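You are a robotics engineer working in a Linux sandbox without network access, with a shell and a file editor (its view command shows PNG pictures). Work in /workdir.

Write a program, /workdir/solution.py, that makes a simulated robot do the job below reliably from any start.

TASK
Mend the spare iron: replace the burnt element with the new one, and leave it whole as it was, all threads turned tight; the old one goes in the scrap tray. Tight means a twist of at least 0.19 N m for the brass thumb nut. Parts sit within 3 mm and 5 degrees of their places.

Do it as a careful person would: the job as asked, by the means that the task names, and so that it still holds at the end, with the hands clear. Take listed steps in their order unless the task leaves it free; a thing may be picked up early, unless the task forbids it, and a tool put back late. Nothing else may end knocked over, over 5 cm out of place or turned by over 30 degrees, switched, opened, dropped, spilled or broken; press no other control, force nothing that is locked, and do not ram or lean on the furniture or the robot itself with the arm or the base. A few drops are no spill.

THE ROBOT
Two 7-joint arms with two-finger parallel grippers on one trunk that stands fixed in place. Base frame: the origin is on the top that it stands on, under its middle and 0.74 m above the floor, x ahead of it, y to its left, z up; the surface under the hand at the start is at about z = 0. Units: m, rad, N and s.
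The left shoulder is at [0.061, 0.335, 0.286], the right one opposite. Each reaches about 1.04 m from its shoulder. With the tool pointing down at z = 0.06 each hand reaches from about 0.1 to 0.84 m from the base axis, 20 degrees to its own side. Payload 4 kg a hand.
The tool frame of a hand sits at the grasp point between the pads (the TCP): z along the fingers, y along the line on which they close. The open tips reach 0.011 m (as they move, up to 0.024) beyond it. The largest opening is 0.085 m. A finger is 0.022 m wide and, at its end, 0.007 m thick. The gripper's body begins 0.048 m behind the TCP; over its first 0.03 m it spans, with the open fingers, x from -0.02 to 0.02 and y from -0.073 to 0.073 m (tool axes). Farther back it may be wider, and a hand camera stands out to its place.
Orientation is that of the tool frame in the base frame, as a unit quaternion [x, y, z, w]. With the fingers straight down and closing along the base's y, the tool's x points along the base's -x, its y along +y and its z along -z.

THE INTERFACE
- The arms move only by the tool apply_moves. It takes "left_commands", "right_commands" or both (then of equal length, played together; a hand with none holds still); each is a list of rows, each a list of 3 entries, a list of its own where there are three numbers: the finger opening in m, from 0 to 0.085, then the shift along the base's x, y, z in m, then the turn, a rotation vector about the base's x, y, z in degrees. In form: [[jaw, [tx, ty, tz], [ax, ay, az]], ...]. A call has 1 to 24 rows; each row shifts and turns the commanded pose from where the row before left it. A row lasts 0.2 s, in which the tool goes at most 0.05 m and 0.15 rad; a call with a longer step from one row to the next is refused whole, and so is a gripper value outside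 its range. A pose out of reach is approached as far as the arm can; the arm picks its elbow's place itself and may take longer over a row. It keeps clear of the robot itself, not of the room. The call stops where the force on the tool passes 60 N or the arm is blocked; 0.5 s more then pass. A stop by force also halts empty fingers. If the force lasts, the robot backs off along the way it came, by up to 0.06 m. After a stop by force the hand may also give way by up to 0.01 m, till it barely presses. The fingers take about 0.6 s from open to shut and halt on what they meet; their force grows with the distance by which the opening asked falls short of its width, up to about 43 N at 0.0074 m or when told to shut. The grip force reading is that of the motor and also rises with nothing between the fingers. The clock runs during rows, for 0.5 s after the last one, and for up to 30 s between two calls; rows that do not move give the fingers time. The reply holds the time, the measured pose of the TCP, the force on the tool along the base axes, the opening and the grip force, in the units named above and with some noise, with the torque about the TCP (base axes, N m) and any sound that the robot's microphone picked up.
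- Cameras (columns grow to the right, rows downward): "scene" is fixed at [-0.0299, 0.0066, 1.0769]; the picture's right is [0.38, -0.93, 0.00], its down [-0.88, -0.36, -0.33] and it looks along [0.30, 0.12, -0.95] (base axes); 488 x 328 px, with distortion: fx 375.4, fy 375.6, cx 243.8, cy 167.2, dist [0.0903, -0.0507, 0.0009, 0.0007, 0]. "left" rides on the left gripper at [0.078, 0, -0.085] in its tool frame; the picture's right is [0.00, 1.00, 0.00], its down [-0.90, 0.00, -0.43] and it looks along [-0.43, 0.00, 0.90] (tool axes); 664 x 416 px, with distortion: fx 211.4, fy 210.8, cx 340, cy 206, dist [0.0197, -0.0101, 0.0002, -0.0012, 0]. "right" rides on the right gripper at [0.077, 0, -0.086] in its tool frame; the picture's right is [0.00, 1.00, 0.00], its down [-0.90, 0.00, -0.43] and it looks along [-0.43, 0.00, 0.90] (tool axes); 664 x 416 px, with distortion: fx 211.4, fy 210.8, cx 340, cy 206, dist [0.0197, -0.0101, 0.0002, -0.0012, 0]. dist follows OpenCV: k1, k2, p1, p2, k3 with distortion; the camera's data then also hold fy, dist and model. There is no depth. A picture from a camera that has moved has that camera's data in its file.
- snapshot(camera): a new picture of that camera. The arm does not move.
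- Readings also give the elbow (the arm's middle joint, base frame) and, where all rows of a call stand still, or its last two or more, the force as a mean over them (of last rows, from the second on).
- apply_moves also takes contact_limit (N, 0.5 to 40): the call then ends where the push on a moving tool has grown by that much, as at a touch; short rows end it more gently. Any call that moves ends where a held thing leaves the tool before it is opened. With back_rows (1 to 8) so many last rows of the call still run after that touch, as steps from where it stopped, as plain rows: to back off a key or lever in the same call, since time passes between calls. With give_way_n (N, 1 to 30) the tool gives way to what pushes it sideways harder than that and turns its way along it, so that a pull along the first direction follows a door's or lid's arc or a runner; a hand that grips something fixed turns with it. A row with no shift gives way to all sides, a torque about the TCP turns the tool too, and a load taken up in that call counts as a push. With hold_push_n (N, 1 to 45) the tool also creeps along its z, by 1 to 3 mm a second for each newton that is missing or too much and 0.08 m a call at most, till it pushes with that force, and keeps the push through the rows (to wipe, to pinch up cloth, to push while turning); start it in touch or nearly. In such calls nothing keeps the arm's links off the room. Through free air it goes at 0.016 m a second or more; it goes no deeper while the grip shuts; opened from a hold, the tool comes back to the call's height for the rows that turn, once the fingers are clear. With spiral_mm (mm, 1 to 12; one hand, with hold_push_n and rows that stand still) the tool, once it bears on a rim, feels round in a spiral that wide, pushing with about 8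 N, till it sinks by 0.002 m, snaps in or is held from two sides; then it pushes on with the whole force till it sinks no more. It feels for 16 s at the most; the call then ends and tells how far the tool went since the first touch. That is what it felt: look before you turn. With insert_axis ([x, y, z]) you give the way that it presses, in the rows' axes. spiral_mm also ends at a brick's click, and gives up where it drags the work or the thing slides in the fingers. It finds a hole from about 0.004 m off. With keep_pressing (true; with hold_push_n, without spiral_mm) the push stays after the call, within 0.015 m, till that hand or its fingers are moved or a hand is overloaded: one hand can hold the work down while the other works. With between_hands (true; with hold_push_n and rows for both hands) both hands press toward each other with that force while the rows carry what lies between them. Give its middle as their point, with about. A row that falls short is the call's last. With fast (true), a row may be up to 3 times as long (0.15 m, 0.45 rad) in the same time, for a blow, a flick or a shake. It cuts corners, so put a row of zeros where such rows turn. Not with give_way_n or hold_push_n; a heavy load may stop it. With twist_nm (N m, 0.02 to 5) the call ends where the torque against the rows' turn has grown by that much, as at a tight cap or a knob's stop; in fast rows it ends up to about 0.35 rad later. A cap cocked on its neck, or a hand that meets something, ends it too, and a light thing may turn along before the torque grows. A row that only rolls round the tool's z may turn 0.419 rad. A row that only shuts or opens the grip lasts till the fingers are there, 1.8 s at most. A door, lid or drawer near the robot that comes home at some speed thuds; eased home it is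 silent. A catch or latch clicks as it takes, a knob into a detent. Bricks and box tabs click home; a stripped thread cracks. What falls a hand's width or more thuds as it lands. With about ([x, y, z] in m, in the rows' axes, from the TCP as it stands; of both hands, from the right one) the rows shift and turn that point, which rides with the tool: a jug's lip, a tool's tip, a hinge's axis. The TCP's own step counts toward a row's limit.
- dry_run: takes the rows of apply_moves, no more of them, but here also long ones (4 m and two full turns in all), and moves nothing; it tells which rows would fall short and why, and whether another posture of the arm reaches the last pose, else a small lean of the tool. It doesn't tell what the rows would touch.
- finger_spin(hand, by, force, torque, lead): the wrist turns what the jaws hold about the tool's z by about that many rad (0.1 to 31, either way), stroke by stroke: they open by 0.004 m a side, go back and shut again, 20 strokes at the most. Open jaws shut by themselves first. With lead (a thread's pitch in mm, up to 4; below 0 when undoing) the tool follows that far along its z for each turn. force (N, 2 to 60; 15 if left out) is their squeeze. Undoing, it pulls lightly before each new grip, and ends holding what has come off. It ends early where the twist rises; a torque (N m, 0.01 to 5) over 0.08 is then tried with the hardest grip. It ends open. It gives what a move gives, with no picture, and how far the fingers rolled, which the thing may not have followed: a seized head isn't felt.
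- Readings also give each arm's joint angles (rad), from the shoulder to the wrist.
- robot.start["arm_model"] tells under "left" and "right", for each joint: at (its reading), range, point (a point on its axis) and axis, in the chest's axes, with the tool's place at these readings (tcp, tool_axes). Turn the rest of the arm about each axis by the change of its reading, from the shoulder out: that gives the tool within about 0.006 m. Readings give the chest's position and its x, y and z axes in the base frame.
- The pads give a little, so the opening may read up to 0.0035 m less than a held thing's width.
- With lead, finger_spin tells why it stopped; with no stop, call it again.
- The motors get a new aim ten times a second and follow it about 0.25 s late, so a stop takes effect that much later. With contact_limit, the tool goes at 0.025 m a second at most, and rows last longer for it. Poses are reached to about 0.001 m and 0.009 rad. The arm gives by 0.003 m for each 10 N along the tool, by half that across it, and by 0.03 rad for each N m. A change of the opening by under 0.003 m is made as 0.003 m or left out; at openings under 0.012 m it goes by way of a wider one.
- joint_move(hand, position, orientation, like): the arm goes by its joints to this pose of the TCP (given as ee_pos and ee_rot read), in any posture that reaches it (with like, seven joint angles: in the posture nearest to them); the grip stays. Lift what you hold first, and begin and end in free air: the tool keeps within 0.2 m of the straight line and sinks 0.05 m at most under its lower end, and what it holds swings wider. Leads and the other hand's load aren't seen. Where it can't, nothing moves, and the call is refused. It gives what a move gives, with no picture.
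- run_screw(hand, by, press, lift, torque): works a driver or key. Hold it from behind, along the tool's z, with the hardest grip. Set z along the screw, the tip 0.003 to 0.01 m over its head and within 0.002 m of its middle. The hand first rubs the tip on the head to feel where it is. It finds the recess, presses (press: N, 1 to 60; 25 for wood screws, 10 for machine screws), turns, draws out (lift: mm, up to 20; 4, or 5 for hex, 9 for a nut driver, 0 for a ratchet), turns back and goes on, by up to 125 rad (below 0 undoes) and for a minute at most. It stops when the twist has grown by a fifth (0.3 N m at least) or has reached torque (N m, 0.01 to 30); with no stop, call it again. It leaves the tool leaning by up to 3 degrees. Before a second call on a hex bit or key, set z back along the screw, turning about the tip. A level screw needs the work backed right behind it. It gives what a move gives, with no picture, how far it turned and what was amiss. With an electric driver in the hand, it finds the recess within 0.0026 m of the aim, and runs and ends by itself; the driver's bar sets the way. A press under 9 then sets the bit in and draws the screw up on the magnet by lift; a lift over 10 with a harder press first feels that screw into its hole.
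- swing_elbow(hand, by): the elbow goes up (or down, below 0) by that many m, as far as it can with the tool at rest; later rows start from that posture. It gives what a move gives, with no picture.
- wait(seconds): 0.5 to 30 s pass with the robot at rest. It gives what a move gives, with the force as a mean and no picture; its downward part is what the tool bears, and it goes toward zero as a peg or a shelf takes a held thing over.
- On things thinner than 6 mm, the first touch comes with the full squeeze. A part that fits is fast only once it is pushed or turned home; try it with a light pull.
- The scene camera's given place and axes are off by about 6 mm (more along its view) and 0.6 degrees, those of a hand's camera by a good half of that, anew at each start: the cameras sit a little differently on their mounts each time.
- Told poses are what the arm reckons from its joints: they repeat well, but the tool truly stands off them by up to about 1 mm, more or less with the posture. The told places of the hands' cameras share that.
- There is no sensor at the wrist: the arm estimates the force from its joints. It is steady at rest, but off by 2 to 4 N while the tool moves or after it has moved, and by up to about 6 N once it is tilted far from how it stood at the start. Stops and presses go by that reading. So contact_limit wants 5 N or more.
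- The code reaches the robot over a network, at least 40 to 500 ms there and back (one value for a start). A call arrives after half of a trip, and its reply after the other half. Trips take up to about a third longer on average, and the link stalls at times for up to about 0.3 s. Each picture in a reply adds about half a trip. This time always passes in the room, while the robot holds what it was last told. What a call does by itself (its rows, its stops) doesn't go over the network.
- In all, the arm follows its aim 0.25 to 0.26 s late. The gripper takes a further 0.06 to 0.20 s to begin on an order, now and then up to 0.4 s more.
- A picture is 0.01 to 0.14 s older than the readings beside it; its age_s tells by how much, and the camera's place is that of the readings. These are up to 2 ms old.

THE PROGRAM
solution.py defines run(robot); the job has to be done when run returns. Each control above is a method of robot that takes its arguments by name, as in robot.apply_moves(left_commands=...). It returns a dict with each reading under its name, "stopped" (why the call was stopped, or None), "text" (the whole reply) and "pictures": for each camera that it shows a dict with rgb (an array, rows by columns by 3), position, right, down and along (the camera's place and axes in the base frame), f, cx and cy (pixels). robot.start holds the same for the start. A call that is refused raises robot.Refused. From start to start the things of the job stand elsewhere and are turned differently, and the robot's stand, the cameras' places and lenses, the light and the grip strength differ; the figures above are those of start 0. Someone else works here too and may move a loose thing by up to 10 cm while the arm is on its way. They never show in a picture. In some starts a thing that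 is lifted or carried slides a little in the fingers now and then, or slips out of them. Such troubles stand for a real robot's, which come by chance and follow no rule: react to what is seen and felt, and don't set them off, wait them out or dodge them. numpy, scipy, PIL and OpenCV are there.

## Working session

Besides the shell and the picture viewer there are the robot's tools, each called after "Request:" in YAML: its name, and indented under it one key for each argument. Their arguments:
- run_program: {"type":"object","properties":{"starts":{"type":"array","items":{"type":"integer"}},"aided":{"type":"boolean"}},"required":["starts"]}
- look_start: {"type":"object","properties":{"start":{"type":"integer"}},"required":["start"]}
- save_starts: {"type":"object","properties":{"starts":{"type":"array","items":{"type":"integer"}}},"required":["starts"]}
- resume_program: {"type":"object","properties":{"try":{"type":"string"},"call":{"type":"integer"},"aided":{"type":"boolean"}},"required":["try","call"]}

Start 0 reads:
time: 0.0
left_ee_pos: [0.4446, 0.4425, 0.3009]
left_ee_rot: [0.0, 1.0, 0.0, 0.001]
left_wrist_force: [0.1, -0.1, 0.0]
left_ft_torque: [0.01, 0.01, 0.0]
left_grip_width: 0.0853
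left_finger_force: 0.0
left_joint angles: [0.124, 0.244, 0.531, 1.625, -0.127, 1.306, -2.716]
left_elbow: [0.1649, 0.3229, 0.6929]
right_ee_pos: [0.4544, -0.0673, 0.2786]
right_ee_rot: [-0.001, 1.0, 0.0, 0.0]
right_wrist_force: [-0.5, -1.0, 0.1]
right_ft_torque: [0.2, -0.04, -0.01]
right_grip_width: 0.0853
right_finger_force: 0.0
right_joint angles: [0.337, 0.449, -0.389, 1.408, 0.171, 1.318, 2.41]
right_elbow: [0.2319, -0.2761, 0.666]
chest position: [0.0001, -0.0001, 0.2857]
chest axes: [[1.0, 0.0, 0.0], [0.0, 1.0, 0.0], [0.0, 0.0, 1.0]]
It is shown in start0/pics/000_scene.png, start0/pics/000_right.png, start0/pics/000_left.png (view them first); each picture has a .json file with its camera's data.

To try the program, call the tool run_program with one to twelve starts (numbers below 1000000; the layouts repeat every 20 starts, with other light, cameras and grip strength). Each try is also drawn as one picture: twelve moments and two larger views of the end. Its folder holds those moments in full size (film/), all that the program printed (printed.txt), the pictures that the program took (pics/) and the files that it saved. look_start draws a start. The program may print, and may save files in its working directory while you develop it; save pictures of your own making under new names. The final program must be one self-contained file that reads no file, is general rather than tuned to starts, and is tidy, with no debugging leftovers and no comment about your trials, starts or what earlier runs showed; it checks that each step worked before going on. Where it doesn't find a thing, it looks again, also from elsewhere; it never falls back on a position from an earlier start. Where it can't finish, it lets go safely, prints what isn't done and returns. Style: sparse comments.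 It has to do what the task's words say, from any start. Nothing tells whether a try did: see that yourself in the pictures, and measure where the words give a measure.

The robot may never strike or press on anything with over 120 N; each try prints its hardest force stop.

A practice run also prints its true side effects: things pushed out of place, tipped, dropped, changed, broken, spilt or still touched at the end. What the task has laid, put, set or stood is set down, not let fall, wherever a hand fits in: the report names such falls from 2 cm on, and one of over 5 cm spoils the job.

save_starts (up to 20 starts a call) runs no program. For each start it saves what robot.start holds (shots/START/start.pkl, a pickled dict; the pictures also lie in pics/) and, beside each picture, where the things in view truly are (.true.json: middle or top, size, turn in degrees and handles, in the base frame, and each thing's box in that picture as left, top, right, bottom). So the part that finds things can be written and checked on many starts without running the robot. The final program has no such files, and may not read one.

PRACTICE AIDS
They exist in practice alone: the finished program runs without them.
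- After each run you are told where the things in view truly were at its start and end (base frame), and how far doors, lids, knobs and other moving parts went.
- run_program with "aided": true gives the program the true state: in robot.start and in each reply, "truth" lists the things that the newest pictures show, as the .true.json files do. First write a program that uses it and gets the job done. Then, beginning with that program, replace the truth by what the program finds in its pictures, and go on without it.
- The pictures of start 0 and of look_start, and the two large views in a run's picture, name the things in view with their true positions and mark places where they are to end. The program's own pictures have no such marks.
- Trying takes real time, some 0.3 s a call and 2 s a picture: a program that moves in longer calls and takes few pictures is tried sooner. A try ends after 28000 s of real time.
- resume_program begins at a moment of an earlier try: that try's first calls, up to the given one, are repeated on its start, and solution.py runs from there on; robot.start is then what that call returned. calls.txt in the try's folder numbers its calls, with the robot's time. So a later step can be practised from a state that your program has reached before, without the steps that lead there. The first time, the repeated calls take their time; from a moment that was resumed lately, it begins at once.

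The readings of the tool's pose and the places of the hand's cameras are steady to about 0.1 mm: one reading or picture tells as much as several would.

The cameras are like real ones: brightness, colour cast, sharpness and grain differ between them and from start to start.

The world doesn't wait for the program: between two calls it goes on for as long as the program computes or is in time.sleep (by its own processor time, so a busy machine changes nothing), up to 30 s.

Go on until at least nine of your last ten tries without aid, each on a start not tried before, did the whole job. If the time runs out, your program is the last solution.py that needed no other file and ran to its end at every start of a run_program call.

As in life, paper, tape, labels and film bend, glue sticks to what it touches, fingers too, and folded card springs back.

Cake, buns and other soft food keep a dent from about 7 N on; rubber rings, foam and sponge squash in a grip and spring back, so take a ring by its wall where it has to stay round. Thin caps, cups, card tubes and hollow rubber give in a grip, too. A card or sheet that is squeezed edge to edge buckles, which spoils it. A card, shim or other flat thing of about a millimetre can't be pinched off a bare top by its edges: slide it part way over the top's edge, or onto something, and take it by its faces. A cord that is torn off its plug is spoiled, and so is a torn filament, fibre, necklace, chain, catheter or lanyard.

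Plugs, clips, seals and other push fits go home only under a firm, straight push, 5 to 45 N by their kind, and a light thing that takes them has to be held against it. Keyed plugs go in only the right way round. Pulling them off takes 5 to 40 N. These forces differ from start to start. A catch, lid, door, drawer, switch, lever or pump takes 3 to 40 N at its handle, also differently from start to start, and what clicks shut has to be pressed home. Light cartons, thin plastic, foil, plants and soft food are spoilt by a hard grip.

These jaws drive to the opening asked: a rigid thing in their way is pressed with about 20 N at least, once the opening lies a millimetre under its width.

```bash
cd /workdir; ls -laR . | head -50; cat start0/pics/*.json; nproc; free -g; python3 -c "import cv2,scipy,numpy;print(cv2.__version__,scipy.__version__,numpy.__version__)"
```

```text
.:
total 16
drwxr-xr-x  4 agent agent 4096 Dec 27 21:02 .
drwxr-xr-x 22 root  root  4096 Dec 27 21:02 ..
drwxr-xr-x  2 agent agent 4096 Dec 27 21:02 pics
drwxr-xr-x  3 agent agent 4096 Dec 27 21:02 start0

./pics:
total 8
drwxr-xr-x 2 agent agent 4096 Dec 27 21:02 .
drwxr-xr-x 4 agent agent 4096 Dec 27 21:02 ..

./start0:
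total 12
drwxr-xr-x 3 agent agent 4096 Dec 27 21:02 .
drwxr-xr-x 4 agent agent 4096 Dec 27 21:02 ..
drwxr-xr-x 2 agent agent 4096 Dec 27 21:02 pics

./start0/pics:
total 920
drwxr-xr-x 2 agent agent   4096 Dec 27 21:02 .
drwxr-xr-x 3 agent agent   4096 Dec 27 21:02 ..
-rw-r--r-- 1 agent agent    273 Jan  1  1970 000_left.json
-rw-r--r-- 1 agent agent 369794 Jan  1  1970 000_left.png
-rw-r--r-- 1 agent agent    275 Jan  1  1970 000_right.json
-rw-r--r-- 1 agent agent 316283 Jan  1  1970 000_right.png
-rw-r--r-- 1 agent agent    277 Jan  1  1970 000_scene.json
-rw-r--r-- 1 agent agent 229197 Jan  1  1970 000_scene.png
{"position": [0.3669, 0.4419, 0.3859], "right": [-0.0007, 1.0, 0.001], "down": [0.9016, 0.0002, 0.4326], "along": [0.4326, 0.0013, -0.9016], "f": 211.4, "cx": 340.0, "cy": 206.0, "fy": 210.8, "dist": [0.0197, -0.0101, 0.0002, -0.0012, 0], "model": "radial", "age_s": 0.026}{"position": [0.3774, -0.0673, 0.3649], "right": [-0.0009, 1.0, 0.0009], "down": [0.9023, 0.0004, 0.4312], "along": [0.4312, 0.0012, -0.9023], "f": 211.4, "cx": 340.0, "cy": 206.0, "fy": 210.8, "dist": [0.0197, -0.0101, 0.0002, -0.0012, 0], "model": "radial", "age_s": 0.039}{"position": [-0.0299, 0.0066, 1.0769], "right": [0.3757, -0.9267, 0.0], "down": [-0.8763, -0.3552, -0.3254], "along": [0.3016, 0.1223, -0.9456], "f": 375.4, "cx": 243.8, "cy": 167.2, "fy": 375.6, "dist": [0.0903, -0.0507, 0.0009, 0.0007, 0], "model": "radial", "age_s": 0.034}2
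               total        used        free      shared  buff/cache   available
Mem:               3           0           3           0           0           3
Swap:              0           0           0
4.12.0 1.16.1 2.3.5
```

View /workdir/start0/pics/000_scene.png

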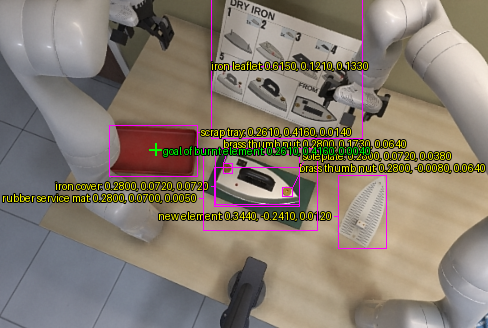

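View /workdir/start0/pics/000_right.png

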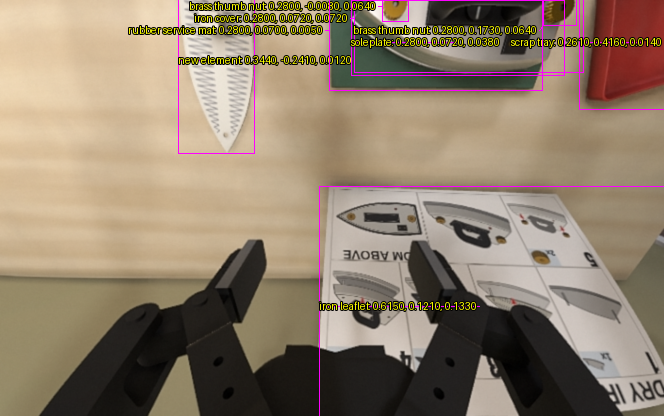

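View /workdir/start0/pics/000_left.png

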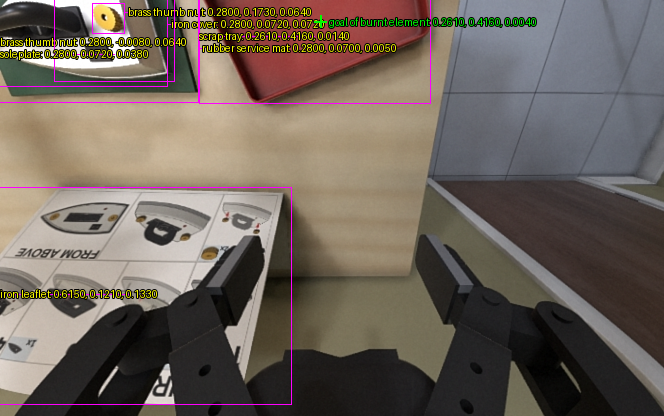

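Request:
save_starts:
  starts: [0,1,2,3,4,5,6,7,8,9,10,11,12,13,14,15,16,17,18,19]

```text
shots/0: start.pkl, pics/000_scene.true.json, pics/000_right.true.json, pics/000_left.true.json
shots/1: start.pkl, pics/000_scene.true.json, pics/000_right.true.json, pics/000_left.true.json
shots/2: start.pkl, pics/000_scene.true.json, pics/000_right.true.json, pics/000_left.true.json
shots/3: start.pkl, pics/000_scene.true.json, pics/000_right.true.json, pics/000_left.true.json
shots/4: start.pkl, pics/000_scene.true.json, pics/000_right.true.json, pics/000_left.true.json
shots/5: start.pkl, pics/000_scene.true.json, pics/000_right.true.json, pics/000_left.true.json
shots/6: start.pkl, pics/000_scene.true.json, pics/000_right.true.json, pics/000_left.true.json
shots/7: start.pkl, pics/000_scene.true.json, pics/000_right.true.json, pics/000_left.true.json
shots/8: start.pkl, pics/000_scene.true.json, pics/000_right.true.json, pics/000_left.true.json
shots/9: start.pkl, pics/000_scene.true.json, pics/000_right.true.json, pics/000_left.true.json
shots/10: start.pkl, pics/000_scene.true.json, pics/000_right.true.json, pics/000_left.true.json
shots/11: start.pkl, pics/000_scene.true.json, pics/000_right.true.json, pics/000_left.true.json
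shots/12: start.pkl, pics/000_scene.true.json, pics/000_right.true.json, pics/000_left.true.json
shots/13: start.pkl, pics/000_scene.true.json, pics/000_right.true.json, pics/000_left.true.json
shots/14: start.pkl, pics/000_scene.true.json, pics/000_right.true.json, pics/000_left.true.json
shots/15: start.pkl, pics/000_scene.true.json, pics/000_right.true.json, pics/000_left.true.json
shots/16: start.pkl, pics/000_scene.true.json, pics/000_right.true.json, pics/000_left.true.json
shots/17: start.pkl, pics/000_scene.true.json, pics/000_right.true.json, pics/000_left.true.json
shots/18: start.pkl, pics/000_scene.true.json, pics/000_right.true.json, pics/000_left.true.json
shots/19: start.pkl, pics/000_scene.true.json, pics/000_right.true.json, pics/000_left.true.json
```

```bash
cd /workdir; ls shots/0 shots/0/pics; cat shots/0/pics/000_scene.true.json; echo; python3 -c "
import pickle
s=pickle.load(open('shots/0/start.pkl','rb'))
for k,v in s.items():
    if k=='pictures':
        for c,p in v.items(): print(c,{a:(b if a!='rgb' else b.shape) for a,b in p.items()})
    else: print(k,v)
"
python3 -c "
import pickle,numpy as np,cv2
ims=[]
for i in range(20):
    s=pickle.load(open(f'shots/{i}/start.pkl','rb'))
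    im=s['pictures']['scene']['rgb'][:,:,::-1].copy()
    print(i,im.shape, s['pictures']['left']['rgb'].shape)
    im=cv2.resize(im,(488,328))
    cv2.putText(im,str(i),(5,20),0,0.7,(0,255,255),2)
    ims.append(im)
import os
os.makedirs('v',exist_ok=True)
cv2.imwrite('v/scenes_a.png',np.vstack([np.hstack(ims[r*3:r*3+3]) for r in range(3)]))
ims.append(ims[0]*0)
cv2.imwrite('v/scenes_b.png',np.vstack([np.hstack(ims[9+r*3:9+r*3+3]) for r in range(4)]))
"
```

```text
shots/0:
pics
start.pkl

shots/0/pics:
000_left.json
000_left.png
000_left.true.json
000_right.json
000_right.png
000_right.true.json
000_scene.json
000_scene.png
000_scene.true.json
{"time_s": 0.0, "things": [{"name": "new element", "centre": [0.344, -0.241, 0.012], "size": [0.222, 0.095, 0.024], "yaw": -9.0, "tilt": 0, "foot_top_z": [0.0, 0.024], "box": [338, 175, 386, 248]}, {"name": "iron cover", "centre": [0.28, 0.072, 0.072], "size": [0.243, 0.111, 0.1], "yaw": -90.0, "tilt": 0, "foot_top_z": [0.022, 0.122], "box": [215, 154, 299, 204]}, {"name": "brass thumb nut", "centre": [0.28, 0.173, 0.064], "size": [0.025, 0.025, 0.014], "yaw": -90.0, "tilt": 0, "foot_top_z": [0.057, 0.071], "box": [223, 163, 232, 173]}, {"name": "brass thumb nut", "centre": [0.28, -0.008, 0.064], "size": [0.025, 0.025, 0.014], "yaw": -90.0, "tilt": 0, "foot_top_z": [0.057, 0.071], "box": [282, 187, 292, 196]}, {"name": "scrap tray", "top": [0.261, 0.416, 0.004], "size": [0.264, 0.139], "yaw": -71.0}, {"name": "iron leaflet", "centre": [0.615, 0.121, 0.133], "size": [0.42, 0.193, 0.265], "yaw": -92.0, "tilt": 0, "foot_top_z": [0.0, 0.265], "box": [211, -2, 362, 138]}, {"name": "scrap tray", "centre": [0.261, 0.416, 0.014], "size": [0.27, 0.145, 0.028], "yaw": -71.0, "tilt": 0, "foot_top_z": [0.0, 0.028], "box": [109, 125, 197, 176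]}, {"name": "rubber service mat", "centre": [0.28, 0.07, 0.005], "size": [0.3, 0.15, 0.009], "yaw": -90.0, "tilt": 0, "foot_top_z": [0.0, 0.009], "box": [203, 148, 317, 230]}, {"name": "soleplate", "centre": [0.28, 0.072, 0.038], "size": [0.247, 0.115, 0.058], "yaw": -90.0, "tilt": 0, "foot_top_z": [0.009, 0.067], "box": [214, 167, 299, 206]}]}
stopped None
text time: 0.0
left_ee_pos: [0.4446, 0.4425, 0.3009]
left_ee_rot: [0.0, 1.0, 0.0, 0.001]
left_wrist_force: [0.1, -0.1, 0.0]
left_ft_torque: [0.01, 0.01, 0.0]
left_grip_width: 0.0853
left_finger_force: 0.0
left_joint angles: [0.124, 0.244, 0.531, 1.625, -0.127, 1.306, -2.716]
left_elbow: [0.1649, 0.3229, 0.6929]
right_ee_pos: [0.4544, -0.0673, 0.2786]
right_ee_rot: [-0.001, 1.0, 0.0, 0.0]
right_wrist_force: [-0.5, -1.0, 0.1]
right_ft_torque: [0.2, -0.04, -0.01]
right_grip_width: 0.0853
right_finger_force: 0.0
right_joint angles: [0.337, 0.449, -0.389, 1.408, 0.171, 1.318, 2.41]
right_elbow: [0.2319, -0.2761, 0.666]
chest position: [0.0001, -0.0001, 0.2857]
chest axes: [[1.0, 0.0, 0.0], [0.0, 1.0, 0.0], [0.0, 0.0, 1.0]]
time 0.0
left_ee_pos [0.4446, 0.4425, 0.3009]
left_ee_rot [0.0, 1.0, 0.0, 0.001]
left_wrist_force [0.1, -0.1, 0.0]
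left_ft_torque [0.01, 0.01, 0.0]
left_grip_width 0.0853
left_finger_force 0.0
left_joint angles [0.124, 0.244, 0.531, 1.625, -0.127, 1.306, -2.716]
left_elbow [0.1649, 0.3229, 0.6929]
right_ee_pos [0.4544, -0.0673, 0.2786]
right_ee_rot [-0.001, 1.0, 0.0, 0.0]
right_wrist_force [-0.5, -1.0, 0.1]
right_ft_torque [0.2, -0.04, -0.01]
right_grip_width 0.0853
right_finger_force 0.0
right_joint angles [0.337, 0.449, -0.389, 1.408, 0.171, 1.318, 2.41]
right_elbow [0.2319, -0.2761, 0.666]
chest position [0.0001, -0.0001, 0.2857]
chest axes [[1.0, 0.0, 0.0], [0.0, 1.0, 0.0], [0.0, 0.0, 1.0]]
scene {'position': array([-0.0299,  0.0066,  1.0769]), 'right': array([ 0.3757, -0.9267,  0.    ]), 'down': array([-0.8763, -0.3552, -0.3254]), 'along': array([ 0.3016,  0.1223, -0.9456]), 'f': 375.4, 'cx': 243.8, 'cy': 167.2, 'fy': 375.6, 'dist': array([ 0.0903, -0.0507,  0.0009,  0.0007,  0.    ]), 'model': 'radial', 'age_s': 0.034, 'rgb': (328, 488, 3)}
right {'position': array([ 0.3774, -0.0673,  0.3649]), 'right': array([-9.e-04,  1.e+00,  9.e-04]), 'down': array([9.023e-01, 4.000e-04, 4.312e-01]), 'along': array([ 0.4312,  0.0012, -0.9023]), 'f': 211.4, 'cx': 340.0, 'cy': 206.0, 'fy': 210.8, 'dist': array([ 0.0197, -0.0101,  0.0002, -0.0012,  0.    ]), 'model': 'radial', 'age_s': 0.039, 'rgb': (416, 664, 3)}
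left {'position': array([0.3669, 0.4419, 0.3859]), 'right': array([-7.e-04,  1.e+00,  1.e-03]), 'down': array([9.016e-01, 2.000e-04, 4.326e-01]), 'along': array([ 0.4326,  0.0013, -0.9016]), 'f': 211.4, 'cx': 340.0, 'cy': 206.0, 'fy': 210.8, 'dist': array([ 0.0197, -0.0101,  0.0002, -0.0012,  0.    ]), 'model': 'radial', 'age_s': 0.026, 'rgb': (416, 664, 3)}
arm_model {'left': {'at': [0.12462, 0.24504, 0.53093, 1.62473, -0.12828, 1.30481, -2.71538], 'range': [[-3.05433, 3.05433], [-2.19911, 2.19911], [-3.05433, 3.05433], [0.03491, 2.53073], [-3.05433, 3.05433], [-2.04204, 2.04204], [-3.05433, 3.05433]], 'point': [[0.06, 0.33, -0.1283], [0.0607, 0.3353, 0.0], [0.1121, 0.3353, 0.2041], [0.1652, 0.3231, 0.4074], [0.3508, 0.4005, 0.3522], [0.4439, 0.4427, 0.3245], [0.4443, 0.4426, 0.1571]], 'axis': [[0.0, 0.0, -1.0], [0.1243, 0.9923, 0.0], [0.2408, -0.0302, 0.9701], [-0.3802, 0.9167, 0.1228], [0.8788, 0.3995, -0.2612], [-0.414, 0.9103, -0.0006], [0.0019, 0.0002, -1.0]], 'slides': [False, False, False, False, False, False, False], 'tcp': [0.4446, 0.4426, 0.015], 'tool_axes': [[-1.0, -0.0006, -0.0019], [-0.0006, 1.0, 0.0002], [0.0019, 0.0002, -1.0]]}, 'right': {'at': [0.33598, 0.44872, -0.38903, 1.40866, 0.17104, 1.31685, 2.40978], 'range': [[-3.05433, 3.05433], [-2.19911, 2.19911], [-3.05433, 3.05433], [0.03491, 2.53073], [-3.05433, 3.05433], [-2.04204, 2.04204], [-3.05433, 3.05433]], 'point': [[0.06, -0.33, -0.1283], [0.0618, -0.3351, 0.0], [0.15, -0.311, 0.1896], [0.2322, -0.2761, 0.3802], [0.3782, -0.1362, 0.329], [0.4543, -0.0675, 0.3024], [0.4542, -0.0673, 0.135]], 'axis': [[0.0, 0.0, 1.0], [-0.3297, 0.9441, 0.0], [-0.4096, -0.143, -0.901], [-0.6277, 0.7609, 0.1645], [-0.7195, -0.6477, 0.2508], [-0.6691, 0.7432, -0.0003], [-0.0005, -0.0001, 1.0]], 'slides': [False, False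, False, False, False, False, False], 'tcp': [0.4543, -0.0673, -0.0071], 'tool_axes': [[-1.0, -0.0013, -0.0005], [-0.0013, 1.0, 0.0001], [0.0005, 0.0001, -1.0]]}}
0 (328, 488, 3) (416, 664, 3)
1 (328, 488, 3) (416, 664, 3)
2 (328, 488, 3) (416, 664, 3)
3 (328, 488, 3) (416, 664, 3)
4 (328, 488, 3) (416, 664, 3)
5 (328, 488, 3) (416, 664, 3)
6 (328, 488, 3) (416, 664, 3)
7 (328, 488, 3) (416, 664, 3)
8 (328, 488, 3) (416, 664, 3)
9 (328, 488, 3) (416, 664, 3)
10 (328, 488, 3) (416, 664, 3)
11 (328, 488, 3) (416, 664, 3)
12 (328, 488, 3) (416, 664, 3)
13 (328, 488, 3) (416, 664, 3)
14 (328, 488, 3) (416, 664, 3)
15 (328, 488, 3) (416, 664, 3)
16 (328, 488, 3) (416, 664, 3)
17 (328, 488, 3) (416, 664, 3)
18 (328, 488, 3) (416, 664, 3)
19 (328, 488, 3) (416, 664, 3)
```

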